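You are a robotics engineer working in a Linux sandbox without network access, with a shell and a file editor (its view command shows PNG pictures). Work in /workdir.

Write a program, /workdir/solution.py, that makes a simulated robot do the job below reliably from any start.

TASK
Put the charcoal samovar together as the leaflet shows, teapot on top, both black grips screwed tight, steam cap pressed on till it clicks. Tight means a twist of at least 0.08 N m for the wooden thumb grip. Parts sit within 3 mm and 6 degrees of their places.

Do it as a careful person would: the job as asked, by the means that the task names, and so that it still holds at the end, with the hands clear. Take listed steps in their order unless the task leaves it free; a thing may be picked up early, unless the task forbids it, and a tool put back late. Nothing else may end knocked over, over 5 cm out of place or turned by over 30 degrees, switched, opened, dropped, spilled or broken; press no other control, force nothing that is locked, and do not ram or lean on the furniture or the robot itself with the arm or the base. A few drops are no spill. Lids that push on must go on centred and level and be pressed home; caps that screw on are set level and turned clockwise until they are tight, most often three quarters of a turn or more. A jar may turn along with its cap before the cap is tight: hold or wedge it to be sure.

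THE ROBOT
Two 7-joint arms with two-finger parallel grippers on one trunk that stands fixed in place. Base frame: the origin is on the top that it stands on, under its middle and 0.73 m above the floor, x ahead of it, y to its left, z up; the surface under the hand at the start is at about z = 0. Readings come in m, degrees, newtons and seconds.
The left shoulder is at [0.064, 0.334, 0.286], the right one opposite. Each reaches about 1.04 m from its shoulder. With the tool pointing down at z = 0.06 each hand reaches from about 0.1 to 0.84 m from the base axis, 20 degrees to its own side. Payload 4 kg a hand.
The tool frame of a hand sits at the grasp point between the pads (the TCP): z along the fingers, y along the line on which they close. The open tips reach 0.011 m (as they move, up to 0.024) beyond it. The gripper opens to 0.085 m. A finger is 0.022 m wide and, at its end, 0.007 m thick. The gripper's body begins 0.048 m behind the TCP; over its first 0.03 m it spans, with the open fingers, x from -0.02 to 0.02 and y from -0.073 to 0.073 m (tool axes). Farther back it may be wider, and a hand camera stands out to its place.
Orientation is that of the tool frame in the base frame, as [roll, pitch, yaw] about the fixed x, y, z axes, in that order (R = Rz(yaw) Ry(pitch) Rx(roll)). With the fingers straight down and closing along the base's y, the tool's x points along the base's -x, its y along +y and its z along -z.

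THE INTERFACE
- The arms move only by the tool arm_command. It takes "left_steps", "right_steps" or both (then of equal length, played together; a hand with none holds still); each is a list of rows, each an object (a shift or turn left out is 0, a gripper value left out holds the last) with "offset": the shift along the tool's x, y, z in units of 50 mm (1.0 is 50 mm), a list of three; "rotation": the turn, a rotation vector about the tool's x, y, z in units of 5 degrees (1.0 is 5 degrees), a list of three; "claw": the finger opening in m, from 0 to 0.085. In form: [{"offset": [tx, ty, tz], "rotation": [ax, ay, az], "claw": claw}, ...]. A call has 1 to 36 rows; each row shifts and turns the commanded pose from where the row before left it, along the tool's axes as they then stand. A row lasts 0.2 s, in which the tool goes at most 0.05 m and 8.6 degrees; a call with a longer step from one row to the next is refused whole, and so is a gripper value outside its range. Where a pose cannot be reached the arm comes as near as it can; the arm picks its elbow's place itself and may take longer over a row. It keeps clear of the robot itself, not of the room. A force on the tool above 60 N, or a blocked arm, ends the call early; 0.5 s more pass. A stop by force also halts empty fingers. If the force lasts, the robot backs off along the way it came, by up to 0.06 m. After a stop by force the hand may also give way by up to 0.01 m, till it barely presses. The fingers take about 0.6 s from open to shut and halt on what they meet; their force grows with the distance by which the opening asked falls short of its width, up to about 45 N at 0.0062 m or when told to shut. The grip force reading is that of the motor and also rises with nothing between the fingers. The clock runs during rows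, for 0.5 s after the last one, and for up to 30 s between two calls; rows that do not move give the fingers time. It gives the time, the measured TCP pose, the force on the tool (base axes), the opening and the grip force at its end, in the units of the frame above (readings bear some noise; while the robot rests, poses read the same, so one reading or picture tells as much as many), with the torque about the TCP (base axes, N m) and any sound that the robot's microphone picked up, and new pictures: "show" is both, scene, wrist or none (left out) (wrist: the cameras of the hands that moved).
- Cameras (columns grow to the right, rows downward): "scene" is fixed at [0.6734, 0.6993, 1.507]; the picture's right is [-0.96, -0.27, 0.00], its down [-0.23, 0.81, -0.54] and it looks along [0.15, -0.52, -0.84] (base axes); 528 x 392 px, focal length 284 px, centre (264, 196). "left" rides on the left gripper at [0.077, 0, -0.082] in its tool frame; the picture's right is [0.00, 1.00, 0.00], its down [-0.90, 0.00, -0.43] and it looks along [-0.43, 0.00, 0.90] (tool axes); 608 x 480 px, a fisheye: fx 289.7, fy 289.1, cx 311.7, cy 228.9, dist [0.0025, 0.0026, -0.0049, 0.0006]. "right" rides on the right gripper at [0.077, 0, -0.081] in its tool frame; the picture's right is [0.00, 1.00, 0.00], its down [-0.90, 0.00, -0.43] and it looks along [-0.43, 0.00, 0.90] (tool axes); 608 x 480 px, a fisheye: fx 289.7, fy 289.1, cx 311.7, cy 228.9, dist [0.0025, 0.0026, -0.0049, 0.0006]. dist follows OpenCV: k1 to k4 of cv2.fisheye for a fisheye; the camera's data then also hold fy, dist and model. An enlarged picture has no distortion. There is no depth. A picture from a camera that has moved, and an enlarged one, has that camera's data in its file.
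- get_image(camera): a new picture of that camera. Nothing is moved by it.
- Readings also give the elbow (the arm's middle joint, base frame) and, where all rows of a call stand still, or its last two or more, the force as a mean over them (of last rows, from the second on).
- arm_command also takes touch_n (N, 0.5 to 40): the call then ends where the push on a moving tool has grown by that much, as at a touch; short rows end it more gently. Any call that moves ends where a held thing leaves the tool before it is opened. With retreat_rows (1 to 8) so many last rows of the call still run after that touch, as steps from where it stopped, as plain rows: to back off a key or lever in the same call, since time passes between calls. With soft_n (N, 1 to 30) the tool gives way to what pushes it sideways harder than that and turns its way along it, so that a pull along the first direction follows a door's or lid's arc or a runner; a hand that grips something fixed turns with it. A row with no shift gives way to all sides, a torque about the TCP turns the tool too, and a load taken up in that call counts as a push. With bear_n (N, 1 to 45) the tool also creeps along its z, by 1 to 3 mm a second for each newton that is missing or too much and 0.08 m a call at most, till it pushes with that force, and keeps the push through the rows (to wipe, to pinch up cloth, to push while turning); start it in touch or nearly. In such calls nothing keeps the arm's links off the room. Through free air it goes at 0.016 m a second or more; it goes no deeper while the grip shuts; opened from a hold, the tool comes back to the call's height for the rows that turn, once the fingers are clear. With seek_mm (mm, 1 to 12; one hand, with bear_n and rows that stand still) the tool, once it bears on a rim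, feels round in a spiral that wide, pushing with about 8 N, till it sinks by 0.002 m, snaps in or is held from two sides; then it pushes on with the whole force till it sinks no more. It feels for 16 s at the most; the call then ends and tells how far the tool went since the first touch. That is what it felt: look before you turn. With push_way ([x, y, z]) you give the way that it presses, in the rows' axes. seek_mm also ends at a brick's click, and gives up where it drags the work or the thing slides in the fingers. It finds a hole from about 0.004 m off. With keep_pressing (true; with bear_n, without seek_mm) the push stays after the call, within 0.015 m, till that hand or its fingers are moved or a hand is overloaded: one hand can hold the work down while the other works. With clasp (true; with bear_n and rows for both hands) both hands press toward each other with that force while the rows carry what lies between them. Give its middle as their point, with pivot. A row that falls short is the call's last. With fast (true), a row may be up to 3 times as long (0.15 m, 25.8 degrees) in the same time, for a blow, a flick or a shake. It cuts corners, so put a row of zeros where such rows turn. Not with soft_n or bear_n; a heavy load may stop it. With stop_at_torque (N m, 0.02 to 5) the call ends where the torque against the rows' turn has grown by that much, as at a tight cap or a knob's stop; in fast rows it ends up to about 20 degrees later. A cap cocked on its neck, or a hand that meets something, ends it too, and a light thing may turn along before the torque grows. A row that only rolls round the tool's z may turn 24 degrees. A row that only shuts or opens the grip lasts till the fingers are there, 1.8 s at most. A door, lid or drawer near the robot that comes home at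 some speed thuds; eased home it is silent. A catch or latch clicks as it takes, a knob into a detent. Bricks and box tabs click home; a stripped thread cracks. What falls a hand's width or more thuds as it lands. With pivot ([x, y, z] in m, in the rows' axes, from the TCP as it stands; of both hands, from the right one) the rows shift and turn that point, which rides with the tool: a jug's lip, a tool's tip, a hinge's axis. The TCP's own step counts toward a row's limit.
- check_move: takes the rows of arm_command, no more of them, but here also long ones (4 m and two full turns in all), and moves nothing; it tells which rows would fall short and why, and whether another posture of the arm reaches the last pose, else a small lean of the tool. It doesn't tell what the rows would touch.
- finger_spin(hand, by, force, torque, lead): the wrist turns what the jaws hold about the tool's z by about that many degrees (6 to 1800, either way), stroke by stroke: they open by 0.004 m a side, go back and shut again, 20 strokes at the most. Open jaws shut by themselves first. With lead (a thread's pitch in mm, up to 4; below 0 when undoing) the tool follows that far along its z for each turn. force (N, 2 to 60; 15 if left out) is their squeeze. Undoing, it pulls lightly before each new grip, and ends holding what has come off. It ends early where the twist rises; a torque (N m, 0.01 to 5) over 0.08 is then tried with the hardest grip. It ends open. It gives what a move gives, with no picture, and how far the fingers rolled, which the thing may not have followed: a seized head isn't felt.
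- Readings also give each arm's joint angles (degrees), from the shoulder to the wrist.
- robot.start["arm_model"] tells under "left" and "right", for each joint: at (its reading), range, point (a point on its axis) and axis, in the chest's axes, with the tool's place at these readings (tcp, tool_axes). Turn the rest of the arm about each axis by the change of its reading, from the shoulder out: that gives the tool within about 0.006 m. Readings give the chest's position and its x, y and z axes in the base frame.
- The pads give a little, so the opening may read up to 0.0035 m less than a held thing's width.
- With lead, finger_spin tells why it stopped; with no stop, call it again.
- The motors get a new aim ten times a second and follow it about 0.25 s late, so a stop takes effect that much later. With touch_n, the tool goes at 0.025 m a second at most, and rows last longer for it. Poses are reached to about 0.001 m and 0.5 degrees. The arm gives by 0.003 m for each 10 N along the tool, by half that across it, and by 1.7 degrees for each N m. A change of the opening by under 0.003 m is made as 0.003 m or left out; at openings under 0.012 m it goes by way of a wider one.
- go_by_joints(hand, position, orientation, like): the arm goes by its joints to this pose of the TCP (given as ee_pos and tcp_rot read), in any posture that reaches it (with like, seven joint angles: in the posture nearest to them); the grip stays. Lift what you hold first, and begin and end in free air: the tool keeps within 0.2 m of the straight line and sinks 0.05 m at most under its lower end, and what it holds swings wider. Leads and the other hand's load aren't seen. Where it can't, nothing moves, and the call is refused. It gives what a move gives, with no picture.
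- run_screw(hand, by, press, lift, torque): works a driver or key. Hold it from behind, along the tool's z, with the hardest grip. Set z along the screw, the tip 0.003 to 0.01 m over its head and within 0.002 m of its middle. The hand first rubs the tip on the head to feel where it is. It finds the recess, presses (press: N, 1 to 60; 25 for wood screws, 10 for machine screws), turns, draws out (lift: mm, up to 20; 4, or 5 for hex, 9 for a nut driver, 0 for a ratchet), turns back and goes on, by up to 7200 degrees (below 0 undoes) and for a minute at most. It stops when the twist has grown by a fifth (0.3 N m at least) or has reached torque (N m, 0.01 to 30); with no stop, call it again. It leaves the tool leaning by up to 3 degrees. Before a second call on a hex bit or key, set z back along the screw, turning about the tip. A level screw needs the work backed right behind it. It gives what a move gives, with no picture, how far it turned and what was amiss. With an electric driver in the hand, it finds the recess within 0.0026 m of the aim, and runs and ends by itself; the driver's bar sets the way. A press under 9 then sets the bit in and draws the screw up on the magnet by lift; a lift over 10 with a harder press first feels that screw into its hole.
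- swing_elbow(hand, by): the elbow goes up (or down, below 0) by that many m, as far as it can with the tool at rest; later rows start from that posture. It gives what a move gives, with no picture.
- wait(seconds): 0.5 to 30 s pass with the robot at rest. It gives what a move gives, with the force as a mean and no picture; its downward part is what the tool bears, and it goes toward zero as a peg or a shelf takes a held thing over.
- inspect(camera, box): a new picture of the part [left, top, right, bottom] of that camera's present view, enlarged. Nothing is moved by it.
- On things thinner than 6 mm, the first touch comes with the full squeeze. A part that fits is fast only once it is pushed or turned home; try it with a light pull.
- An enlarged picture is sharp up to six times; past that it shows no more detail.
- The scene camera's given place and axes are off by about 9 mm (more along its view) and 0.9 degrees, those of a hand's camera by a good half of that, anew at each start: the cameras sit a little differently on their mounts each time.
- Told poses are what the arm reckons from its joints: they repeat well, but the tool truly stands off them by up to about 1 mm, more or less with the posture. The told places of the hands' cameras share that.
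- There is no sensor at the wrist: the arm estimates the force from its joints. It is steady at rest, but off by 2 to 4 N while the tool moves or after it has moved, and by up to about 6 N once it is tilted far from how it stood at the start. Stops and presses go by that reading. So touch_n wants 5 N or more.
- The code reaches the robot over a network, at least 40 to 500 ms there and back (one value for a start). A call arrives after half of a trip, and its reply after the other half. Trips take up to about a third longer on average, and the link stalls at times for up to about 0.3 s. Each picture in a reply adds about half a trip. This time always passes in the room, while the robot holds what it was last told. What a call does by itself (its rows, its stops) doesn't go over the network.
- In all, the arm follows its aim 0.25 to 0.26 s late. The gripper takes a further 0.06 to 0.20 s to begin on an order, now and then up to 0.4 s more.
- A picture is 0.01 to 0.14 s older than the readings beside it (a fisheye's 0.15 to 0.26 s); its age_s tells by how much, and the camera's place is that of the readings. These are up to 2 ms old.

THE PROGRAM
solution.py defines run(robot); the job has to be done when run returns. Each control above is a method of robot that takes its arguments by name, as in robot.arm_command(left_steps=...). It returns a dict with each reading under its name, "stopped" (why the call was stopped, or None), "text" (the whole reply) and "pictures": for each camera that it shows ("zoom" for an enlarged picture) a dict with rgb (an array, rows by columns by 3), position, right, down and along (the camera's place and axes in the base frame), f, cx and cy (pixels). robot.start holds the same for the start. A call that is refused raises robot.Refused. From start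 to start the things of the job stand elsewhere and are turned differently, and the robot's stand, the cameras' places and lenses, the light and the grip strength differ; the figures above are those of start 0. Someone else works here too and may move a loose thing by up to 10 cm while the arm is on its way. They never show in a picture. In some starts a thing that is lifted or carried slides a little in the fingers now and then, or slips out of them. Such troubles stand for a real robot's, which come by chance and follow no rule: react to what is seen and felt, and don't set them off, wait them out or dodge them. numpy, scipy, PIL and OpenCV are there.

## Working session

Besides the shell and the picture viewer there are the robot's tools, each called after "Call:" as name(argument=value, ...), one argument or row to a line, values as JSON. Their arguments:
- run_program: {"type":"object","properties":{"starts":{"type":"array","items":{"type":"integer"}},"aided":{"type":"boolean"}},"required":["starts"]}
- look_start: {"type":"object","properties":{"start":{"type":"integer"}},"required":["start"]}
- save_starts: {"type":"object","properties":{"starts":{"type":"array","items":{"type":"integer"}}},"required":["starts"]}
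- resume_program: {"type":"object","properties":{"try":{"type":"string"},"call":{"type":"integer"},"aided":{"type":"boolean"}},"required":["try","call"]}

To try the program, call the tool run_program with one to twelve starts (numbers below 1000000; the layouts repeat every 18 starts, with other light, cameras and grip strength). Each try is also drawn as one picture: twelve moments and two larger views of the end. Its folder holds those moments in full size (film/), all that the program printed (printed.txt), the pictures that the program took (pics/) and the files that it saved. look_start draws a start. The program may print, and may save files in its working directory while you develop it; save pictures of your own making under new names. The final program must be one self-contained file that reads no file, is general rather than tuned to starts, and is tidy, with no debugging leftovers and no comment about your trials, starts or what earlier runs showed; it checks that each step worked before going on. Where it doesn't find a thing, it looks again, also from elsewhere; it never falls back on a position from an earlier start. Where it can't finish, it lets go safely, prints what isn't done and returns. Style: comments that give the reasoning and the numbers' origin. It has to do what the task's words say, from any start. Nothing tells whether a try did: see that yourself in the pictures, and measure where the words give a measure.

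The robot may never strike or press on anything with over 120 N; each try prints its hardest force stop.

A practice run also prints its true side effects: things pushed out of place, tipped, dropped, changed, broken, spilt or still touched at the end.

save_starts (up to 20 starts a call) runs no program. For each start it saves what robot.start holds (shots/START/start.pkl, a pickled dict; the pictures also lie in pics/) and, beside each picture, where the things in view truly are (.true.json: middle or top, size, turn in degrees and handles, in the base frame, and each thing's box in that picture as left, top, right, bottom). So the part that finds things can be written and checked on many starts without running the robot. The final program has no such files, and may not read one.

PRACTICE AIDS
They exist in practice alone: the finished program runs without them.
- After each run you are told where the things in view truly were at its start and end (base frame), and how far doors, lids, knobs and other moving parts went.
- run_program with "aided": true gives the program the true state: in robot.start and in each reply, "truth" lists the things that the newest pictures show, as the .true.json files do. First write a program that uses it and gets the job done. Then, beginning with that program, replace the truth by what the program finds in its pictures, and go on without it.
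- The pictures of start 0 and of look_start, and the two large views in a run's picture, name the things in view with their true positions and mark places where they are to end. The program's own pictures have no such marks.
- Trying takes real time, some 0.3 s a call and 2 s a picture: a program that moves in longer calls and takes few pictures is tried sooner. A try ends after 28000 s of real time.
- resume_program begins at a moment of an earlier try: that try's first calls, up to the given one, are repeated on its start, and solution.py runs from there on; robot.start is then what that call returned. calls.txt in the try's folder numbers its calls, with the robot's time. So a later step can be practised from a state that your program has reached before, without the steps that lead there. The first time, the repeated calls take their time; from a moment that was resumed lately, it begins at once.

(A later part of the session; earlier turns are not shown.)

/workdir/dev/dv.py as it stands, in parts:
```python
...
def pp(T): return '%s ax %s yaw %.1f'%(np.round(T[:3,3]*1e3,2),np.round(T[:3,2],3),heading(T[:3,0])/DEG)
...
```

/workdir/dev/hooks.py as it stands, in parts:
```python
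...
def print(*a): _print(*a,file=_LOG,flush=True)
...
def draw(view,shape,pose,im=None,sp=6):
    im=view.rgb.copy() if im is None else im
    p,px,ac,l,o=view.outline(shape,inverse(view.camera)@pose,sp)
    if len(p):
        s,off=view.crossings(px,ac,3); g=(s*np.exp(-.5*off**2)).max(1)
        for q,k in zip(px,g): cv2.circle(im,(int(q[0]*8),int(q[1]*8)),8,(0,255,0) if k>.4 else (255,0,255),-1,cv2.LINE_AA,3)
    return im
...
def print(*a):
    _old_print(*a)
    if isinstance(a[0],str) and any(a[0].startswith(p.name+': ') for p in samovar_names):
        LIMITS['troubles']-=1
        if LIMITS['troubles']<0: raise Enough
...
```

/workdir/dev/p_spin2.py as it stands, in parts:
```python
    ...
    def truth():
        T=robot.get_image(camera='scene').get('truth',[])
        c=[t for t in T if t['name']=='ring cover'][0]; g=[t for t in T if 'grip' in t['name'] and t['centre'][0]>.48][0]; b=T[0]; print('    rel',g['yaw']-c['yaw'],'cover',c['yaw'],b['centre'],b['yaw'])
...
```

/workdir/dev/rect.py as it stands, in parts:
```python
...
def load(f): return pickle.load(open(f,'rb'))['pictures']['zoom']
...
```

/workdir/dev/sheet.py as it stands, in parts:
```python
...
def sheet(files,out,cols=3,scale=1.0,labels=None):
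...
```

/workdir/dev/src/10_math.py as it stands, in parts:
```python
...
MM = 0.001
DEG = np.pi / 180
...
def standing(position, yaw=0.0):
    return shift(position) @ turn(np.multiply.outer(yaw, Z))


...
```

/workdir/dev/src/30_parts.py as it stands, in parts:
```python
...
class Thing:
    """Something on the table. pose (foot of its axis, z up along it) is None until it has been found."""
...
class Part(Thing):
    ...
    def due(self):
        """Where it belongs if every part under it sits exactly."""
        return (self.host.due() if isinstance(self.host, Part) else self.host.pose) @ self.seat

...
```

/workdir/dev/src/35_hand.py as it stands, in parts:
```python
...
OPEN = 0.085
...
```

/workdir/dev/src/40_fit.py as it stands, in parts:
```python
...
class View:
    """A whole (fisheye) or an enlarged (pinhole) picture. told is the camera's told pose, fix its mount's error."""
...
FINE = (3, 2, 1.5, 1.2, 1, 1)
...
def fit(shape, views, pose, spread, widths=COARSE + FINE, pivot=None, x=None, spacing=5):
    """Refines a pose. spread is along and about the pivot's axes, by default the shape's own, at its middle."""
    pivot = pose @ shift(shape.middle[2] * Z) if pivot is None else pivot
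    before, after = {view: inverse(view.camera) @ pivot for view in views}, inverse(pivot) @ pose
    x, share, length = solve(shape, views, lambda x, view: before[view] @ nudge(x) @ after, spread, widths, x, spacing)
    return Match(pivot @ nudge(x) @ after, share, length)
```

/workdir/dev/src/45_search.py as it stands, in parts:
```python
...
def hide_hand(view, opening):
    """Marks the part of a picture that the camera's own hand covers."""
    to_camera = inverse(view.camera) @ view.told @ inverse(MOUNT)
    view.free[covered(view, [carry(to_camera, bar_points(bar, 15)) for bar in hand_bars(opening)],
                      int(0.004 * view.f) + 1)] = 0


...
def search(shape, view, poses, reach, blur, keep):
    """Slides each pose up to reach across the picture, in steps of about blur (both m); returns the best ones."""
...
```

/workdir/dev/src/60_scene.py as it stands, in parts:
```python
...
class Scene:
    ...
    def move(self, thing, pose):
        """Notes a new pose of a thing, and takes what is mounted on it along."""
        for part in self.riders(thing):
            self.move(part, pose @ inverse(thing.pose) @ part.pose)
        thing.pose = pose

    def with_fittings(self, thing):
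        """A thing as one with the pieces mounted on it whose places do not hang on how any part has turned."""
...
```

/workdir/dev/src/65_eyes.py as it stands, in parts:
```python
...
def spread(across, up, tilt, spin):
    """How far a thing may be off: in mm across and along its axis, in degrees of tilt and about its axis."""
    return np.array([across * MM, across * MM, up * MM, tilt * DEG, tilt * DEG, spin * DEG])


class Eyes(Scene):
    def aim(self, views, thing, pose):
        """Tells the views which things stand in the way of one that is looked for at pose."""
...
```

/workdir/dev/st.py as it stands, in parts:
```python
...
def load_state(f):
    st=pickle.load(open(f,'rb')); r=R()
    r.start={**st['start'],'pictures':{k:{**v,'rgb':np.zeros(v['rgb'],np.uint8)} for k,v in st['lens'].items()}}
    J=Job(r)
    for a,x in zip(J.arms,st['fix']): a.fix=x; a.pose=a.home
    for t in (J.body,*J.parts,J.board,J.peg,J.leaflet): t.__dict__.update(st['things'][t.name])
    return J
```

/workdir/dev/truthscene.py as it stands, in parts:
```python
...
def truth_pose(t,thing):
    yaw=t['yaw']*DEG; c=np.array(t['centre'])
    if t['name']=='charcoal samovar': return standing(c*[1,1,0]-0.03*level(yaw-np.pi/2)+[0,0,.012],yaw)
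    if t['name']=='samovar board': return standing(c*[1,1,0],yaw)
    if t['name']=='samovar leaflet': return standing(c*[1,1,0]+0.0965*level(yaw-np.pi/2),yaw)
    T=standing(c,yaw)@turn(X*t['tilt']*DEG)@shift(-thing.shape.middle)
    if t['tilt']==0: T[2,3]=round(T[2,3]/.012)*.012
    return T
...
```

View /tmp/a.png

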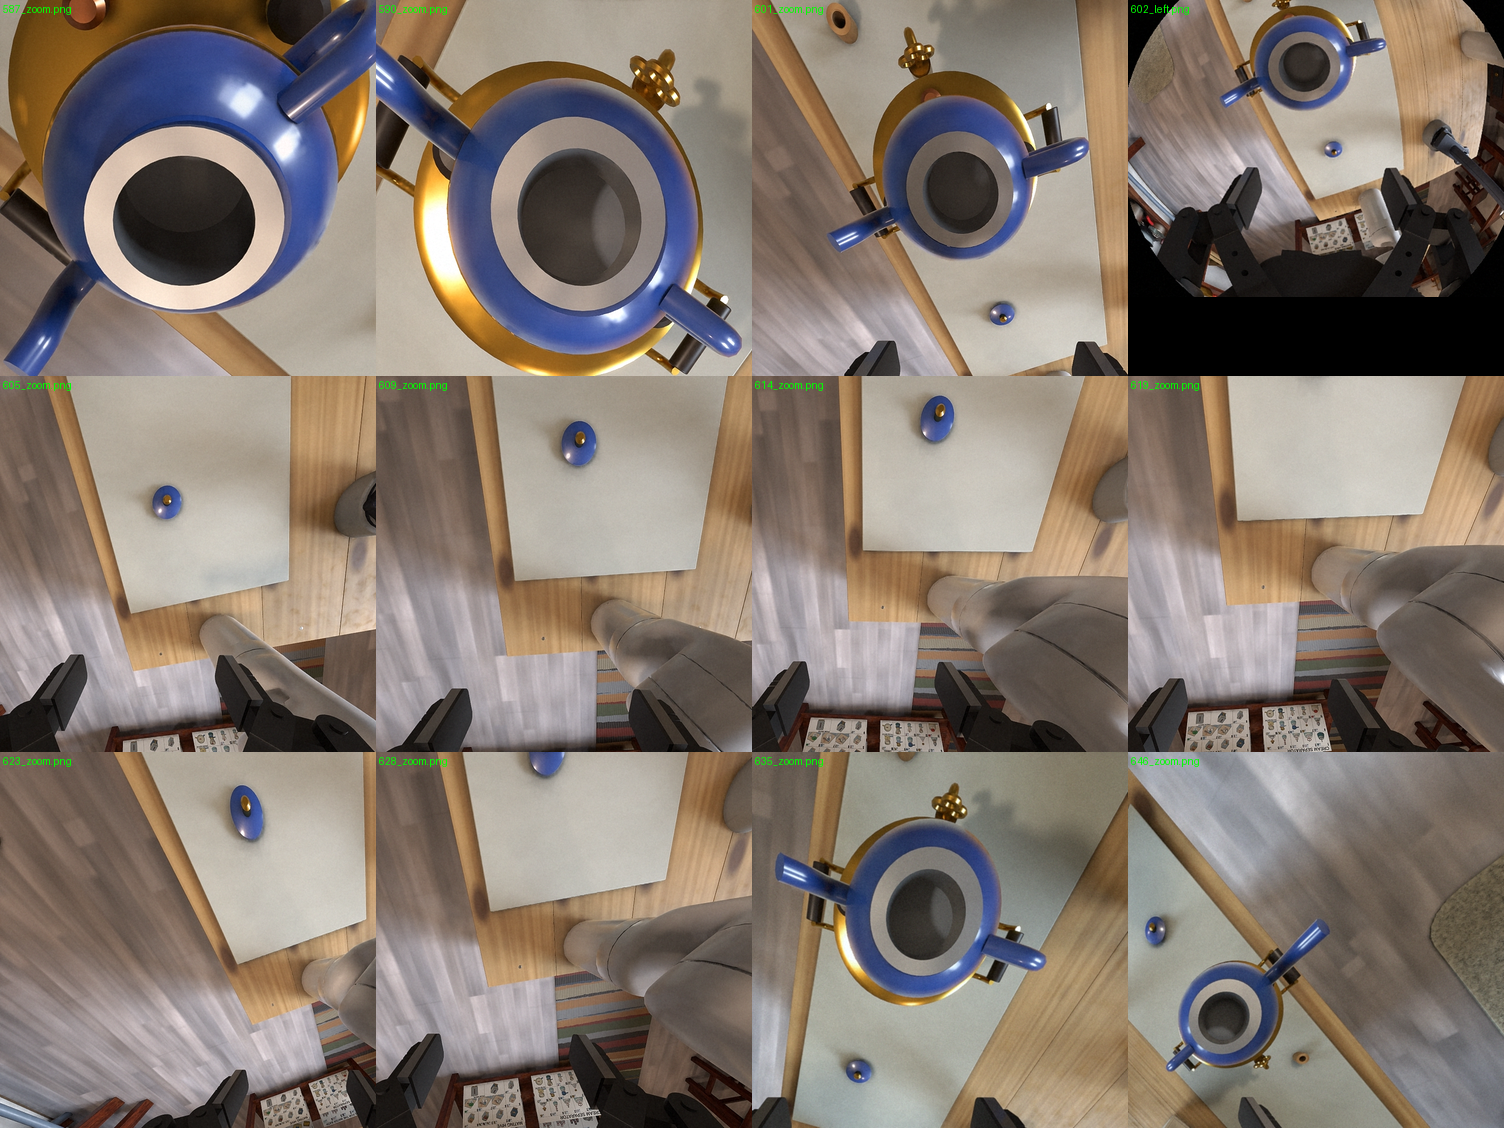

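```bash
cd /workdir && cat dev/src/60_scene.py; sed -n 14,82p dev/src/30_parts.py
```

```text
# ---------------------------------------------------------------- the table, and ways across it

class Scene:
    """What is known to stand where, and how an arm gets about among it."""

    def __init__(self, robot):
        self.robot, self.random = robot, np.random.default_rng(0)
        self.arms = [Arm(robot, "left"), Arm(robot, "right")]
        self.body, self.parts = samovar_set()
        self.key, self.cover, *self.grips, self.cap = self.parts[:5]
        self.pot, self.infuser, self.lid = self.parts[7:]
        self.board, self.peg, self.leaflet = furnishings()
        self.refused = []  # (arm, pose) that the arm turned out not to reach
        # The robot's own feet: one under each shoulder, and its mast at the origin.
        self.posts = [Thing("post", Shape([rod((0, 0, 0), (0, 0, 340), 52)]), shift(place * (1, 1, 0)))
                      for place in (np.zeros(3), *(arm.shoulder for arm in self.arms))]

    def things(self, *but):
        """All that stands somewhere known, apart from the board."""
        carried = [arm.load for arm in self.arms]
        carried += [part for part in self.parts if part.mounted and part.host in carried]
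        return [thing for thing in (self.body, *self.parts, self.peg, self.leaflet, *self.posts)
                if thing.pose is not None and thing not in (*but, *carried)]

    def riders(self, thing):
        return [part for part in self.parts if part.mounted and part.host is thing]

    def move(self, thing, pose):
        """Notes a new pose of a thing, and takes what is mounted on it along."""
        for part in self.riders(thing):
            self.move(part, pose @ inverse(thing.pose) @ part.pose)
        thing.pose = pose

    def with_fittings(self, thing):
        """A thing as one with the pieces mounted on it whose places do not hang on how any part has turned."""
        carried, whole = [thing], {"edged": list(thing.shape.edged), "tubes": list(thing.shape.tubes)}
        members = {thing}
        for part in self.parts:  # hosts come before what they carry
            if part.mounted and not part.doubted and part.host in carried:
                carried.append(part)
                for kind, pieces in whole.items():
                    for profile, pose in getattr(part.shape, kind):
                        pose = inverse(thing.pose) @ part.pose @ pose
                        if (part.round and part.host is thing) or apart(pose[:3, 3], 0) < 5 * MM:
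                            pieces.append((profile, pose))
                            members.add(part)
        whole = Thing(thing.name, Shape(*whole.values(), blunt=thing.shape.blunt / DEG), thing.pose)
        whole.members = members
        return whole

    def gap(self, points, things):
        """The least distance of each group of points (last two axes) from the things, up to FAR."""
        flat = points.reshape(-1, 3)
        gap, low, high = np.full(len(flat), FAR), flat.min(0), flat.max(0)
        for thing in things:
            if np.linalg.norm(thing.middle - np.clip(thing.middle, low, high)) < thing.shape.radius + FAR:
                gap = np.minimum(gap, thing.shape.distance(carry(inverse(thing.pose), flat)))
        return gap.reshape(points.shape[:-1]).min(-1)

    def ground(self, points, margin=2 * MM):
        """The height of the table or the board under points; the board counts as margin wider."""
        if self.leaflet.pose is None:  # until the tallest thing has been found, it may stand anywhere
            return np.full(points.shape[:-1], self.leaflet.shape.high[2])
        return BOARD_TOP * (np.abs(carry(inverse(self.board.pose), points)[..., :2]) < BOARD_HALF + margin).all(-1)

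    def height(self, points):
        """The least height of each group of points over the ground."""
        return (points[..., 2] - self.ground(points)).min(-1)

    def route(self, arm, goal):
        """Clear curves to goal, as the pulls on their control points, the shortest first."""
        random = np.random.default_rng(0)
        across = (goal[:3, 3] - arm.pose[:3, 3]) * (1, 1, 0) / 3
        choices = []
        for size in np.linspace(0, 1, 160):
            # Most curves rise first and come down last; some also bow sideways, round what is too tall to cross.
            bow = size * random.normal(0, 0.14, 3) * (1, 1, 0)
            pulls = [bow + size * (random.normal(0, 0.04, 3) + random.uniform(0, 0.45) * Z)
                     + random.uniform(0, min(1, 4 * size)) * sign * across for sign in (-1, 1)]
            path = arm.curve(goal, 40, *pulls)
            run = np.cumsum([0, *np.linalg.norm(np.diff(path[:, :3, 3], axis=0), axis=1)])
            strain = arm.strain(path[2:])
            if np.isfinite(strain).all():
                choices.append((run[-1] + 0.05 * strain.mean(), pulls, path, run))
        for _, pulls, path, run in sorted(choices, key=lambda choice: choice[0]):
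            points = arm.bulk(path)
            gap = np.minimum(self.gap(points, self.things()), self.height(points))
            # A way keeps 25 mm off everything, except where its ends are nearer than that.
            needed = np.minimum(np.minimum(gap[0] + 0.25 * run, gap[-1] + 0.25 * (run[-1] - run)) - 2 * MM, 25 * MM)
            if (gap >= needed).all():
                yield pulls

    def travel(self, arm, goal, onward=()):
        """Takes the hand to goal by a clear way, if it can go on from there through the poses onward."""
        for pulls in itertools.islice(self.route(arm, goal), 4):
            if arm.can_follow(np.array([*arm.curve(goal, 21, *pulls)[1:], *onward])):
                self.go_along(arm, arm.curve(goal, 1501, *pulls), [goal, *onward][-1])
                return True
        return False

    def go_along(self, arm, path, purpose):
        """Follows a path. If the arm is blocked, it backs off, and the pose that it was bound for is given up."""
        # As the hand turns, the elbow may swing out by 90 degrees. Where the forearm could then touch something,
        # the arm halts every five rows to lift the elbow.
        points = arm.forearm_points(path[::30], (-90, -70, -50, 50, 70, 90))
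        risky = np.minimum(self.gap(points, self.things()), self.height(points)) < 20 * MM
        effort, halts = rows_needed(path), []
        for k in 30 * np.flatnonzero(risky[1:]):
            if not halts or effort[k + 30] - effort[halts[-1]] > 5:
                halts.append(k)
        for begin, end in itertools.pairwise(sorted({0, *halts, len(path) - 1})):
            if begin in halts:
                arm.lift_elbow()
            try:
                arm.follow(path[begin:end + 1])
            except Trouble:
                if "left the tool" not in arm.reply["stopped"]:
                    self.refused.append((arm, purpose))
                    done = np.abs(path - arm.pose).sum((1, 2)).argmin()
                    arm.follow(path[done::-1][:500], PACE / 2)
                raise
        if risky[-1]:
            arm.lift_elbow()

    def step_back(self):
        """Takes both hands from their start, level and over everything, to near home, and sets the joints in order."""
        for arm in self.arms:
            arm.follow(arm.curve(frame(arm.pose[:3, :3], arm.home[:3, 3] * (1, 0.8, 1)), 500))
            arm.unwind()

    def go_home(self, arm):
        if not self.travel(arm, arm.home):
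            raise Trouble(f"the {arm.side} arm finds no way home")

    def reach(self, arm, goal, onward=()):
        """Travels with the other arm out of the way. If no way leads there, it tries again from home, unwound."""
        for other in self.arms:
            if other is not arm and np.linalg.norm(other.pose[:3, 3] - other.home[:3, 3]) > 0.03:
                self.go_home(other)
        if self.travel(arm, goal, onward):
            return True
        self.go_home(arm)
        if not arm.load:
            arm.unwind()
        return self.travel(arm, goal, onward)

    def vantage(self, point, distance, radius=0.02, arms=None, unlike=()):
        """Takes a camera to where it sees a ball round point from about that distance; returns its arm.

        It looks as nearly straight down as is easy, and at least 25 degrees otherwise than the views in unlike.
        """
        random, count, choices = self.random, 1500, []
        for arm in arms or self.arms:
            slant = random.uniform(0, 50 * DEG, count)
            back = np.sin(slant)[:, None] * level(random.uniform(0, 2 * np.pi, count)) + np.outer(np.cos(slant), Z)
            eyes = point + back * distance * random.uniform(0.9, 1.3, (count, 1))
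            lean = random.normal(0, 12 * DEG, (count, 3)) * (1, 1, 0) + 0.5 * np.cross(-Z, -back)
            tools = tool_pose(eyes, heading(point - arm.shoulder) + random.uniform(-2.4, 2.4, count), lean)
            tools = tools @ shift(-MOUNT[:3, 3])
            # The picture is free from about 20 degrees outward of the fingers' line to 30 inward, where they show.
            x, y, z = np.einsum("nij,ni->jn", tools[:, :3, :3], -back)
            spare = np.minimum(25 * DEG - np.abs(np.arctan2(x, z) + 5 * DEG), 40 * DEG - np.abs(np.arctan2(y, z)))
            good = (spare > min(radius / distance, 18 * DEG)) & (self.height(carry(tools, [0.03 * Z])) > 0.015)
            for view in unlike:
                good &= angle_between(back, view.camera[:3, 3] - point) > 25 * DEG
            tools, eyes = tools[good], eyes[good]
            # Best is an easy posture with an upright hand, a steep and near view, and a short way to get there.
            cost = (arm.strain(tools) + (slant[good] / (35 * DEG)) ** 2 + (lean_of(tools) / (50 * DEG)) ** 2
                    + 4 * np.linalg.norm(eyes - point, axis=1) + 1.5 * apart(tools[:, :3, 3], arm.pose[:3, 3])
                    + 0.2 * np.linalg.norm(rotation_vector(inverse(arm.pose) @ tools), axis=1))
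            choices += [(c, arm, tool, eye) for c, tool, eye in zip(cost, tools, eyes) if np.isfinite(c)]
        # Whatever stands near the line of sight, other than the thing looked at, adds to the cost.
        others = [thing for thing in self.things() if np.linalg.norm(thing.middle - point) > 0.01]
        choices = sorted(choices, key=lambda choice: choice[0])[:150]
        for k, (cost, arm, tool, eye) in enumerate(choices):
            sight = self.gap(np.linspace(point + 0.04 * unit(eye - point), eye, 25), others)
            choices[k] = (cost + 60 * max(min(radius, FAR) - sight, 0), arm, tool)
        clear = ((arm, tool) for _, arm, tool in sorted(choices, key=lambda choice: choice[0])
                 if self.gap(arm.bulk(tool), self.things()) > 20 * MM)
        for arm, tool in itertools.islice(clear, 6):
            if self.reach(arm, tool):
                return arm
        raise Trouble("no place to look from is within reach")

    def __init__(self, name, shape, pose=None):
        self.name, self.shape, self.pose = name, shape, pose
        self.round = len(shape.pieces) == 1  # it looks the same in every turn about its axis
        self.large = shape.radius > 50 * MM
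        self.turns = spins(1)  # the turns about its axis in which it is as good as in any other
        self.members = {self}  # the things that its shape takes in
        self.doubted = False  # it has to be looked at before its pose is trusted

    @property
    def middle(self):
        return carry(self.pose, self.shape.middle)


class Part(Thing):
    """A loose part and where it belongs: at seat in its host's axes, in any of turns about its own axis.

    It first meets the host entry mm above that and is let go drop mm above it. A part that has to be screwed or
    pressed home comes to rest proud mm above its seat at first.
    """

    def __init__(self, name, shape, holds, host, seat, entry, turns=spins(24), drop=0, proud=0):
        super().__init__(name, shape)
        self.holds, self.host, self.seat, self.turns = holds, host, shift(np.array(seat) * MM), turns
        self.entry, self.drop, self.proud = entry * MM, drop * MM, proud * MM
        self.mounted = self.fast = False  # it has been put on its seat; it has been screwed or pressed home there
        self.last_seen = None  # where the search begins if it is lost
        self.placings = self.strokes = 0  # how often it has been put on its seat; how many strokes it has been screwed

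    @property
    def done(self):
        return self.mounted and not self.doubted and (self.fast or not self.proud)

    def forget(self):
        self.last_seen, self.pose, self.mounted, self.doubted = self.middle, None, False, False

    def suppose_seated(self):
        self.pose, self.mounted, self.doubted = self.seats()[0], True, True

    def due(self):
        """Where it belongs if every part under it sits exactly."""
        return (self.host.due() if isinstance(self.host, Part) else self.host.pose) @ self.seat

    def seats(self):
        """Its places on the host as that stands. A round host may stand in any turn, so the body's heading counts."""
        footing = self.host.pose
        if self.host.round:
            footing = standing(footing[:3, 3], heading(self.due()[:3, 0]))
        return footing @ self.seat @ self.turns


def samovar_set():
    """The body, and the loose parts in the leaflet's order. The tap points along -y, the handles lie on the x axis."""
    body = Thing("samovar body", Shape(
        [lathe([67.8, 85, 71.4, 85, 71.4, 152, 73.4, 153.5, 71.9, 165, 67.8, 165]),
         lathe([15.8, 60, 19, 60, 19, 200, 15.8, 200]),
         lathe([0, 70, 11, 70, 11, 98, 7.2, 98, 6.1, 96.8, 6.1, 76, 0, 76], (0, -100, 0)),
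         rod((98, -23.7, 145), (98, 23.7, 145), 7.1), rod((-98, -23.7, 145), (-98, 23.7, 145), 7.1)],
        [lathe([0, 48, 40, 50, 58, 60, 68, 74, 71, 85, 67.8, 85, 55, 66, 0, 62]),
         rod((0, -70, 84), (0, -91, 84), 6.3),
         *bent_rod([(0, -109, 82), (0, -122, 82), (0, -128, 77), (0, -130, 60)], 4.6)],
        blocks=[block((-52, -52, 0), (52, 52, 50)), block((66, -30, 120), (102, 30, 146)),
                block((-102, -30, 120), (-66, 30, 146))]))
    bow = [lathe([4.45, 0, 5.7, -2.17, 8.2, -2.17, 9.45, 0, 8.2, 2.17, 5.7, 2.17], at, Y)
           for at in ((-8, 0, 38), (8, 0, 38), (0, 0, 50))]
    key = Part("tap key", Shape([lathe([0, 0, 4, 0, 5.5, 1.5, 5.5, 20, 9, 20, 9, 24, 4, 24, 4, 32, 0, 32]), *bow],
                                blunt=65),
               [Hold(53, 59, 4.3, spins(2)), Hold(36, 40, 34.9, spins(4)[1::2])],
               body, (0, -100, 78), 20, spins(2))
```

```bash
cd /workdir && cat dev/src/40_fit.py dev/src/47_rough.py dev/src/50_arm.py
```

```text
# ---------------------------------------------------------------- pictures, and fitting shapes to them

class View:
    """A whole (fisheye) or an enlarged (pinhole) picture. told is the camera's told pose, fix its mount's error."""

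    def __init__(self, picture, fix=np.eye(4)):
        axes = np.column_stack([picture["right"], picture["down"], picture["along"]])
        self.told = frame(Rotation.from_matrix(axes).as_matrix(), picture["position"])
        self.camera = self.told @ fix
        self.rgb, self.f, self.dist = picture["rgb"], picture["f"], picture.get("dist")
        self.scale = np.array([self.f, picture.get("fy", self.f)])
        self.centre = np.array([picture["cx"], picture["cy"]]) - 0.5
        self.free = np.zeros(self.rgb.shape[:2], np.uint8)
        self.free[4:-4, 4:-4] = 1
        if self.dist is not None:  # the fisheye's image ends about 62 degrees off its axis
            self.free &= cv2.circle(0 * self.free, self.centre.astype(int), int(60 * DEG * self.f), 1, -1)
        self.blockers = []  # shapes that may hide what is looked for, each with its pose as seen from the camera
        self.maps = {}
        # The root lifts the faint edges of black parts to a par with those of bright ones.
        tone = cv2.GaussianBlur(np.sqrt(self.rgb.astype(np.float32) + 8) * 16, (0, 0), 1.0)
        self.slopes = [cv2.Sobel(tone, cv2.CV_32F, *order, scale=1 / 8) for order in ((1, 0), (0, 1))]
        self.grain = max(0.35, float(np.quantile(np.linalg.norm(self.slopes[0][::3, ::3], axis=2), 0.3)))

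    def pixels(self, points):
        """Columns and rows of points that are given in the camera's axes."""
        if self.dist is None:
            return self.centre + self.scale * points[..., :2] / np.maximum(points[..., 2:], 1e-3)
        aside = np.hypot(points[..., :1], points[..., 1:2]) + 1e-9
        angle = np.minimum(np.arctan2(aside, points[..., 2:]), np.pi / 2)
        bent = angle * np.polyval([*self.dist[::-1], 1], angle ** 2)
        return self.centre + self.scale * points[..., :2] * (bent / aside)

    def project(self, points):
        return self.pixels(carry(inverse(self.camera), points))

    def sees(self, pixels):
        return sample(self.free, pixels, cv2.INTER_NEAREST) > 0

    def outline(self, shape, pose, spacing=5):
        """A shape's edges (pose in the camera's axes) that the picture can show: points, pixels, outward normals."""
        step = spacing * max(pose[2, 3], 0.05) / self.f
        point, tangent, normal, outer = shape.edges(inverse(pose)[:3, 3], step)
        pixel, ahead, beside = (self.pixels(carry(pose, point + 1e-4 * d)) for d in (0, tangent, normal))
        across = unit(ahead - pixel) @ [[0, -1], [1, 0]]
        across *= np.where(((beside - pixel) * across).sum(1) < 0, -1, 1)[:, None]
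        # Edges that run toward the camera are drawn short; they count by their length in the picture.
        length = np.minimum(np.linalg.norm(ahead - pixel, axis=1) * step / 1e-4 / spacing, 1.5)
        # Edges that fall on top of each other count once.
        cells = np.unique((pixel / spacing).round() @ [1, 4096], return_inverse=True)[1]
        length *= np.minimum(1.6 / np.bincount(cells, length + 1e-9), 1)[cells]
        keep = self.sees(pixel)
        for other, its_pose in self.blockers:
            into = inverse(its_pose)
            keep[keep] = other.hits(into[:3, 3], carry(into @ pose, point[keep])).min((1, 2), initial=9) > 0.995
        return point[keep], pixel[keep], across[keep], length[keep], outer[keep]

    def crossings(self, pixel, across, reach):
        """How surely a sharp edge crosses each normal (0 to 1), and at which offset, in steps of one pixel."""
        steps = np.arange(-reach - 3, reach + 4, dtype=float)
        along = across @ [[0, 1], [-1, 0]]
        line = pixel[:, None] + steps[:, None] * across[:, None]
        sx, sy = (sum(sample(s, line + k * along[:, None]) for k in (-1.5, 0, 1.5)) / 3 for s in self.slopes)
        rise = np.linalg.norm(sx * across[:, None, :1] + sy * across[:, None, 1:], axis=2)
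        skew = np.linalg.norm(sx * along[:, None, :1] + sy * along[:, None, 1:], axis=2)[:, 3:-3]
        mid, left, right = rise[:, 3:-3], rise[:, 2:-4], rise[:, 4:-2]
        # Shadows and reflections are soft: only what stands out from the slope 3 px to the side counts.
        sharp = np.maximum(mid - np.minimum(rise[:, :-6], rise[:, 6:]) / 2 - (rise[:, :-6] + rise[:, 6:]) / 4, 0)
        sure = sharp ** 2 / (sharp ** 2 + (2.5 * self.grain) ** 2) / (1 + (skew / (0.35 * mid + 1e-6)) ** 4)
        peak = (mid >= left) & (mid > right) & self.sees(line[:, 3:-3])
        offset = steps[3:-3] + np.clip((right - left) / (2 * (2 * mid - left - right) + 1e-6), -0.5, 0.5)
        return sure * peak, offset


def sample(image, pixels, how=cv2.INTER_LINEAR):
    where = np.clip(pixels, -99, 9999).astype(np.float32)
    if where.size == 0:
        return np.zeros(where.shape[:-1] + image.shape[2:], image.dtype)
    grid = where.reshape(-1, where.shape[-2], 2)
    return cv2.remap(image, grid, None, how).reshape(where.shape[:-1] + image.shape[2:])


def solve(shape, views, place, spread, widths, x=None, spacing=5):
    """Finds the numbers x for which the shape, at place(x, view) in each camera's axes, lies on the pictures' edges.

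    spread is how far each number is expected to be from zero. Each round pairs the model's edges with those in the
    picture within about one of widths (px). Also returns the share and the length (px) of the edges that were met.
    """
    spread = np.asarray(spread, float)
    x = np.zeros(len(spread)) if x is None else np.array(x, float)
    loose = np.flatnonzero(spread)
    for width in widths:
        normal, pull = np.diag(spread[loose] ** -2.0), -x[loose] / spread[loose] ** 2
        met = total = 0.0
        for view in views:
            pose = place(x, view)
            point, pixel, across, length, _ = view.outline(shape, pose, spacing)
            if not len(point):
                continue
            sure, offset = view.crossings(pixel, across, int(2.5 * width + 1))
            near = sure * np.exp(-0.5 * (offset / width) ** 2)
            met += length @ (sure * np.exp(-0.5 * offset ** 2)).max(1)
            total += length.sum()
            if width < 2:
                near = near * (near == near.max(1, keepdims=True))
            weight = near.sum(1)
            miss = (near * offset).sum(1) / (weight + 1e-9)
            # Neighbouring points share their errors, so each is taken as good to no better than 1 px.
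            weight = length * weight / (weight + 0.3) / max(1.0, width / 2) ** 2
            moved = [view.pixels(carry(place(x + 1e-5 * np.eye(len(x))[i], view), point)) for i in loose]
            slope = (((np.array(moved) - pixel) * across).sum(2) / 1e-5).T
            normal += slope.T @ (slope * weight[:, None])
            pull += slope.T @ (weight * miss)
        x[loose] += np.linalg.solve(normal, pull)
    return x, met / max(total, 1.0), met * spacing


# The widths (px) of a fit's rounds: the first ones catch an edge from afar, the last ones tell it from its neighbours.
COARSE = (8, 8, 6, 6, 4, 4, 3, 2)
FINE = (3, 2, 1.5, 1.2, 1, 1)


class Match(namedtuple("Match", "pose share length")):
    @property
    def merit(self):
        """The evidence for a fit: the length of the edges met, less half the length of those missed."""
        return self.length * (1.5 - 0.5 / max(self.share, 0.01))

    @property
    def worth(self):
        """A fit that may tilt always does a little better than a flat one, so it has to do clearly better."""
        return self.merit * (1 if is_flat(self.pose) else 0.88)

    @property
    def sure(self):
        """The right shape meets 0.6 to 0.95 of its edges; a wrong one, under 0.55 or only a short stretch."""
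        return self.share > 0.55 and self.merit > 150


def fit(shape, views, pose, spread, widths=COARSE + FINE, pivot=None, x=None, spacing=5):
    """Refines a pose. spread is along and about the pivot's axes, by default the shape's own, at its middle."""
    pivot = pose @ shift(shape.middle[2] * Z) if pivot is None else pivot
    before, after = {view: inverse(view.camera) @ pivot for view in views}, inverse(pivot) @ pose
    x, share, length = solve(shape, views, lambda x, view: before[view] @ nudge(x) @ after, spread, widths, x, spacing)
    return Match(pivot @ nudge(x) @ after, share, length)



def log_colours(rgb, blur):
    return np.log(cv2.GaussianBlur(rgb.astype(np.float32), (0, 0), blur) + 8)


def paleness(view):
    """High for board and paper, middling for wood, low for brass, in light or shadow. Print is closed over first."""
    closed = cv2.morphologyEx(view.rgb, cv2.MORPH_CLOSE, cv2.getStructuringElement(cv2.MORPH_ELLIPSE, (19, 19)))
    return log_colours(closed, 1.5) @ np.float32([-0.85, 0, 1])


def scan(views, images, inner, outer, poses):
    """For each pose, by how much the images are higher at its inner points than at the outer ones paired with them."""
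    score = 0.0
    for view, image in zip(views, images):
        a, b = (view.project(carry(poses, points)) for points in (inner, outer))
        # Capping each pair keeps a few strong contrasts from outvoting the rest of the outline.
        score = score + (np.clip(sample(image, a) - sample(image, b), -0.1, 0.2) * view.sees(a) * view.sees(b)).mean(1)
    return score


def border(corners, width):
    """Pairs of points along a rectangle's sides, width inside and width outside of it."""
    ahead = np.roll(corners, -1, 0) - corners
    inward = np.repeat(unit(np.roll(ahead, -1, 0)), 8, 0)
    line = (corners[:, None] + np.linspace(0.08, 0.92, 8)[:, None] * ahead[:, None]).reshape(-1, 3)
    return line + width * inward, line - width * inward


def table_poses(yaws, height=0.0):
    """A coarse grid of poses over the part of the table that the arms can reach."""
    grid = np.stack(np.meshgrid(np.arange(0.1, 0.9, 0.02), np.arange(-0.8, 0.8, 0.02), [height]), -1).reshape(-1, 3)
    return (shift(grid)[:, None] @ standing((0, 0, 0), np.array(yaws) * DEG)).reshape(-1, 4, 4)


def roughly(views, pairs, poses):
    """That one of the poses which suits the pictures best, refined by ever smaller random steps."""
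    images, random = [paleness(view) for view in views], np.random.default_rng(0)
    batches = np.array_split(poses, len(poses) // 4000 + 1)
    pose = poses[np.concatenate([scan(views, images, *pairs(0.025), batch) for batch in batches]).argmax()]
    for width in (0.02, 0.016, 0.012, 0.01):
        poses = pose @ standing(random.normal(0, 0.6 * width, (600, 3)) * (1, 1, 0), random.normal(0, 2 * width, 600))
        pose = poses[scan(views, images, *pairs(width), poses).argmax()]
    return pose


CELL = 2 * MM  # the grid of the ground's map: fine enough for the 16 mm steam cap


def blobs(colours, shown):
    """Spots that stand out from their surroundings in a map of the ground: their contrast and cell, the best first."""
    # Shadows darken the ground but hardly change its hue, so brightness counts for less.
    colours = colours @ np.float32([[0.12, 0.7, 0.4], [0.12, 0, -0.8], [0.12, -0.7, 0.4]])

    def mean(size):
        weight = cv2.GaussianBlur(shown.astype(np.float32), (0, 0), size)[..., None]
        return cv2.GaussianBlur(colours * shown[..., None], (0, 0), size) / np.where(weight > 0.6, weight, np.nan)

    found = []
    for radius in (4, 6, 9, 14, 22, 36):
        middle = mean(0.5 * radius)
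        around = np.pad(mean(0.25 * radius), ((64, 64), (64, 64), (0, 0)), constant_values=np.nan)
        steps = 64 + (1.7 * radius * level(np.arange(12) * 30 * DEG)[:, :2]).round().astype(int)
        contrast = np.array([np.linalg.norm(middle - around[r:r + len(shown), c:c + shown.shape[1]], axis=2)
                             for r, c in steps])
        # An edge or a stripe looks the same both ways along itself; a spot differs along every line through it.
        one_way, other_way = contrast[:6], contrast[6:]
        score = np.nan_to_num(np.fmin.reduce(np.fmin(one_way, other_way) + np.fmax(one_way, other_way))) / 2
        score[np.isnan(contrast).sum(0) > 5] = 0
        peaks = (score == cv2.dilate(score, np.ones((2 * radius + 1,) * 2, np.uint8))) & (score > 0.05)
        found += [(score[tuple(cell)], cell) for cell in np.argwhere(peaks)]
    return sorted(found, key=lambda blob: -blob[0])


# ---------------------------------------------------------------- one arm

UPPER_ARM, FOREARM, WRIST = 0.4209, 0.3144, 0.3096  # from the joints' places in robot.start["arm_model"]
PACE = 0.04  # m to a row in free air: four fifths of what is allowed


def lean_of(tools):
    return angle_between(tools[..., :3, 2], -Z)


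def lean_and_yaw(poses):
    """Splits tool poses into the swing from straight down (a rotation vector) and the heading of x before it."""
    x, z = poses[..., :3, 0], poses[..., :3, 2]
    return (unit(np.cross(-Z, z)) * angle_between(-Z, z)[..., None],
            heading(x + x[..., 2:] / (1.0001 - z[..., 2:]) * (z - Z)))


def tool_pose(position, yaw, lean=np.zeros(3)):
    return shift(position) @ turn(lean) @ standing((0, 0, 0), yaw + np.pi) @ DOWN


def rows_needed(path, pace=PACE):
    """How many rows it takes to each pose of a path, with at most pace (m) and 7.5 degrees to a row."""
    steps = inverse(path[:-1]) @ path[1:]
    return np.cumsum([0, *np.maximum(np.linalg.norm(steps[:, :3, 3], axis=1) / pace,
                                     np.linalg.norm(rotation_vector(steps), axis=1) / (7.5 * DEG))])


class Arm:
    def __init__(self, robot, side):
        self.robot, self.side = robot, side
        start = robot.start
        chest = frame(np.transpose(start["chest axes"]), start["chest position"])
        self.shoulder = carry(chest, start["arm_model"][side]["point"][1])
        self.lens = start["pictures"][side]
        self.fix = np.eye(4)  # the camera's true place in its told axes
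        self.load = self.held = None  # the part in the fingers, and its pose in the tool's axes
        self.clicked = False
        # Home lies beside the work and above the leaflet, with every joint far from its end.
        outward = np.sign(self.shoulder[1]) * 25 * DEG
        self.home = tool_pose(self.shoulder + 0.42 * level(outward) + 0.085 * Z, outward)
        self.note(start)

    def note(self, reply):
        """Takes in a reply. Returns whether it ended at the touch or the twist that was asked for."""
        self.reply, self.opening = reply, reply[self.side + "_opening"]
        axes = Rotation.from_euler("xyz", reply[self.side + "_tcp_rot"], degrees=True).as_matrix()
        self.pose = frame(axes, reply[self.side + "_ee_pos"])
        self.clicked |= any(sound in str(reply.get("heard")) for sound in ("snap", "click"))
        if reply["stopped"] and "asked" not in reply["stopped"]:
            raise Trouble(f"the {self.side} arm was stopped ({reply['stopped']})")
        return bool(reply["stopped"])

    def forearm(self, poses):
        """With the elbow up: the wrist's place as seen from the shoulder, and the direction from the elbow to it."""
        wrist = poses[..., :3, 3] - WRIST * poses[..., :3, 2] - self.shoulder
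        span = np.linalg.norm(wrist, axis=-1, keepdims=True)
        pitch = np.arcsin(wrist[..., 2:] / span) - np.arccos(
            np.clip((span ** 2 + FOREARM ** 2 - UPPER_ARM ** 2) / (2 * span * FOREARM), -1, 1))
        return wrist, np.cos(pitch) * level(heading(wrist)) + np.sin(pitch) * Z

    def posture(self, poses):
        """The span from shoulder to wrist, the wrist's bearing and bend, and the tool's roll."""
        wrist, along = self.forearm(poses)
        return (np.linalg.norm(wrist, axis=-1), heading(wrist), angle_between(along, poses[..., :3, 2]),
                wrap(lean_and_yaw(poses)[1] - heading(wrist)))

    def forearm_points(self, poses, swings=(-25, 0, 25)):
        """Points on the forearm (48 mm in radius), with the elbow swung aside from its top by each of swings."""
        wrist, along = self.forearm(poses)
        side = unit(np.cross(Z, wrist))
        grid = [(-back, *0.048 * level(t * DEG)[:2]) for back in np.arange(-0.03, FOREARM + 0.05, 0.04)
                for t in range(0, 360, 45)]
        points = grid @ np.stack([along, side, np.cross(side, along)], -2)
        return (self.shoulder + wrist)[..., None, :] + np.concatenate(
            [carry(turn(unit(wrist) * angle * DEG), points) for angle in swings], -2)

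    def bulk(self, poses):
        """Points on the hand, its load and the forearm, for each of the tool's poses."""
        points = hand_points(self.opening, 14)
        if self.load:
            points = np.concatenate([points, carry(self.held, self.load.shape.cloud)])
        return np.concatenate([carry(poses, points), self.forearm_points(poses)], -2)

    def strain(self, poses):
        """How near tool poses come to the joints' ends: 0 at ease, about 1 at a limit, infinite beyond it."""
        span, _, bend, roll = self.posture(poses)
        # The elbow's range gives spans of 0.25 to 0.735 m; the wrist bends by 117 and rolls by 175 degrees.
        room = np.array([(span - 0.26) / 0.05, (0.725 - span) / 0.04, (115 * DEG - bend) / (12 * DEG),
                         (165 * DEG - np.abs(roll)) / (80 * DEG)])
        return np.where((room > 0).all(0), (np.maximum(1 - room, 0) ** 2).sum(0), np.inf)

    def rows(self, poses):
        steps = inverse(np.array([self.pose, *poses[:-1]])) @ poses
        return [{"offset": list(offset / 0.05), "rotation": list(vector / (5 * DEG))}
                for offset, vector in zip(steps[:, :3, 3], rotation_vector(steps))]

    def command(self, rows, **options):
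        return self.note(self.robot.arm_command(**{self.side + "_steps": rows}, **options))

    def can_follow(self, poses):
        return "fall short" not in self.robot.check_move(**{self.side + "_steps": self.rows(poses)})["text"]

    def curve(self, goal, count, first=np.zeros(3), second=np.zeros(3)):
        """Poses from here to goal along a cubic curve, whose two control points are pulled off the straight line."""
        u = np.linspace(0, 1, count)[:, None]
        ends = np.array([self.pose, goal])
        (here, there), (leans, yaws), (_, bearings, _, rolls) = ends[:, :3, 3], lean_and_yaw(ends), self.posture(ends)
        position = here + u * (there - here) + 3 * u * (1 - u) * ((1 - u) * first + u * second)
        # Going by the wrist's roll, not by the shorter way round, keeps the last joint off its end.
        sweep = wrap(yaws[1] - yaws[0])
        if abs(sweep) > 20 * DEG:
            sweep = rolls[1] - rolls[0] + wrap(bearings[1] - bearings[0])
        return tool_pose(position, yaws[0] + u[:, 0] * sweep, leans[0] + u * (leans[1] - leans[0]))

    def follow(self, path, pace=PACE, **options):
        """Runs along a dense path. Returns whether a touch ended it."""
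        effort = rows_needed(path, pace)
        ends = np.linspace(0, effort[-1], int(effort[-1] / 31) + 2)
        for begin, end in zip(ends, ends[1:]):
            # Two slower rows ease each end of a call, and two that stand still let the arm settle.
            count = int(end - begin) + 3
            speed = np.minimum(np.minimum(np.arange(1, count + 1), np.arange(count, 0, -1)), 3)
            marks = np.searchsorted(effort, begin + (end - begin) * np.cumsum(speed) / speed.sum() - 1e-9)
            if self.command(self.rows(path[marks]) + [{}] * 2, **options):
                return True
        return False

    def slide(self, goal, pace=0.02, **options):
        """Goes straight to goal."""
        return self.follow(self.curve(goal, 1000), pace, **options)

    def sink(self, tool, high, low, pace, force):
        """Goes to high over tool and on down to low, or to a touch. It is one call, as each adds 0.3 mm of error."""
        path = np.concatenate([self.curve(raised(tool, high), 200), raised(tool, np.linspace(high, low, 800))])
        # A push that grows slowly may pass unfelt, but the arm yields to it and stays short of its aim.
        return self.follow(path, pace, touch_n=force) or self.pose[2, 3] > path[-1, 2, 3] + 2.5 * MM

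    def fingers(self, opening):
        self.command([{"claw": float(min(opening, OPEN))}])

    def lift_elbow(self):
        """Swings the elbow back to its top, if it has strayed from there."""
        wrist, along = self.forearm(self.pose)
        if np.linalg.norm(self.shoulder + wrist - FOREARM * along - self.reply[self.side + "_elbow"]) > 0.07:
            with contextlib.suppress(self.robot.Refused):  # it is as high as it can get
                self.note(self.robot.swing_elbow(hand=self.side, by=0.3))

    def unwind(self):
        """Goes home by the joints, into the posture with the elbow up and the wrist's roll in mid range."""
        angles = Rotation.from_matrix(self.home[:3, :3]).as_euler("xyz", degrees=True)
        self.note(self.robot.go_by_joints(hand=self.side, position=list(self.home[:3, 3]), orientation=list(angles),
                                          like=[-25, 15, 0, 80, 0, 85, 0]))

    def view(self, picture):
        view = View(picture, self.fix)
        hide_hand(view, self.opening)
        # The camera's told place is steadier than the tool's reading.
        self.pose = view.told @ inverse(MOUNT)
        return view

    def glance(self):
        return self.view(self.robot.get_image(camera=self.side)["pictures"][self.side])

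    def look(self, point, radius):
        """An enlarged picture of the ball of that radius round point."""
        x, y, z = carry(inverse(self.pose @ MOUNT @ self.fix), point)
        # The fisheye maps angles off its axis evenly to pixels; a box under 102 px would show no more detail.
        middle = [self.lens["cx"], self.lens["cy"]] + self.lens["f"] * np.arctan2(np.hypot(x, y), z) * unit([x, y])
        half = np.clip(1.08 * self.lens["f"] * np.arctan2(radius, np.linalg.norm([x, y, z])), 51, 220)
        middle = np.clip(middle, half, np.array(self.lens["rgb"].shape[1::-1]) - half)
        box = [int(v) for v in (*(middle - half), *(middle + half))]
        picture = self.robot.inspect(camera=self.side, box=box)["pictures"]["zoom"]
        # A very wide box, once straightened, shows less in its middle than the whole picture does.
        return self.view(picture) if picture["f"] > self.lens["f"] else self.glance()
```

```bash
cd /workdir && cat dev/st.py; cat dev/ed.py; ls runs/046_start366; grep -h "samovar_body" runs/04[14]_*/log.txt | awk '{print $3}' | sort | uniq -c | head -70 | awk '{printf "%s:%s ", $2, $1}'
```

```text
exec(open('/workdir/dev/dv.py').read())
class R: pass
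def load_state(f):
    st=pickle.load(open(f,'rb')); r=R()
    r.start={**st['start'],'pictures':{k:{**v,'rgb':np.zeros(v['rgb'],np.uint8)} for k,v in st['lens'].items()}}
    J=Job(r)
    for a,x in zip(J.arms,st['fix']): a.fix=x; a.pose=a.home
    for t in (J.body,*J.parts,J.board,J.peg,J.leaflet): t.__dict__.update(st['things'][t.name])
    return J
def sub(p,*pairs):
    p=p if '/' in p else 'dev/src/'+p; s=open(p).read()
    for a,b in pairs:
        if isinstance(a,tuple):
            i=s.index(a[0]); j=s.index(a[1],i) if a[1] else len(s); s=s[:i]+b+s[j:]
        else:
            assert s.count(a)==1,(p,a,s.count(a)); s=s.replace(a,b)
    open(p,'w').write(s)
calls.txt
film
film.png
pics
printed.txt
solution.py
0.45:1 0.49:1 0.51:1 0.52:3 0.53:3 0.54:9 0.55:3 0.56:3 0.57:5 0.58:5 0.59:16 0.60:8 0.61:8 0.62:7 0.63:16 0.64:11 0.65:14 0.66:13 0.67:10 0.68:13 0.69:14 0.70:15 0.71:15 0.72:16 0.73:11 0.74:14 0.75:12 0.76:15 0.77:27 0.78:21 0.79:24 0.80:27 0.81:36 0.82:34 0.83:12 0.84:4 0.85:5 0.86:3 0.88:2 
```

```bash
cd /workdir && export OMP_NUM_THREADS=1 && cat > dev/t32.py <<'EOF'
exec(open('/workdir/dev/st.py').read())
J=load_state(sorted(glob.glob('runs/044_start115/state_5*'))[0])
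def LP(n):
    f='runs/046_start366/pics/%d_zoom'%n; d=json.load(open(f+'.json')); d['rgb']=cv2.imread(f+'.png')[...,::-1].copy(); v=View(d); hide_hand(v,OPEN); return v
t=[t for t in truth(366) if t['name']=='charcoal samovar'][0]
P=truth_pose(t,J.body); print(pp(P))
J.body.pose=P
for p in J.parts:
    if p.name!='teapot cover': p.pose=p.due(); p.mounted=True; p.doubted=False
    else: p.pose=None
J.peg.pose=None
ims=[]
for n in (601,635,646,690,702,734):
    v=LP(n); W=J.with_fittings(J.body); J.aim([v],W,P)
    best=max((fit(W.shape,[v],g,spread(15,5,1,5)) for g in search(W.shape,v,P@standing((0,0,0),np.arange(-10,11,2)*DEG),0.04,1.5*MM,6)),key=lambda m:m.merit)
    B=Thing('b',J.body.shape,P); B.members={J.body}
    old=J.body.pose; J.move(J.body,best.pose); J.aim([v],B,best.pose); m2=fit(B.shape,[v],best.pose,spread(2,2,0,2),FINE); J.aim([v],W,best.pose); 
    print(n,'f',v.f,'eye',v.camera[:3,3],'%.2f %.0f'%(best.share,best.length),pp(best.pose),'alone %.2f %.0f'%(m2.share,m2.length))
    ims.append(draw(v,W.shape,best.pose)); J.move(J.body,old)
sheet(ims,'/tmp/a.png',3,0.85)
EOF
python dev/t32.py
```

```text
[489.42 -12.16  12.  ] ax [0. 0. 1.] yaw 46.0
601 f 394.0 eye [ 0.4929 -0.034   0.4282] 0.64 1413 [484.45 -21.91   8.9 ] ax [0.002 0.001 1.   ] yaw 44.6 alone 0.74 272
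635 f 392.0 eye [ 0.4898 -0.0078  0.4347] 0.67 1478 [487.41 -19.2   13.66] ax [ 0.008 -0.002  1.   ] yaw 45.1 alone 0.70 230
646 f 241.9 eye [ 0.4888 -0.0145  0.4249] 0.63 923 [487.22 -10.07  14.56] ax [-0.006 -0.007  1.   ] yaw 44.9 alone 0.53 101
690 f 386.8 eye [ 0.4835 -0.0125  0.4261] 0.67 1427 [488.8  -15.31  14.5 ] ax [0.002 0.001 1.   ] yaw 45.1 alone 0.74 214
702 f 395.1 eye [ 0.4901 -0.0176  0.4303] 0.64 1428 [484.56  -9.49  14.68] ax [-0.006 -0.011  1.   ] yaw 44.9 alone 0.72 245
734 f 403.8 eye [ 0.4849 -0.019   0.4312] 0.71 1674 [486.66 -21.55   9.68] ax [-0.003 -0.001  1.   ] yaw 44.5 alone 0.68 241
```

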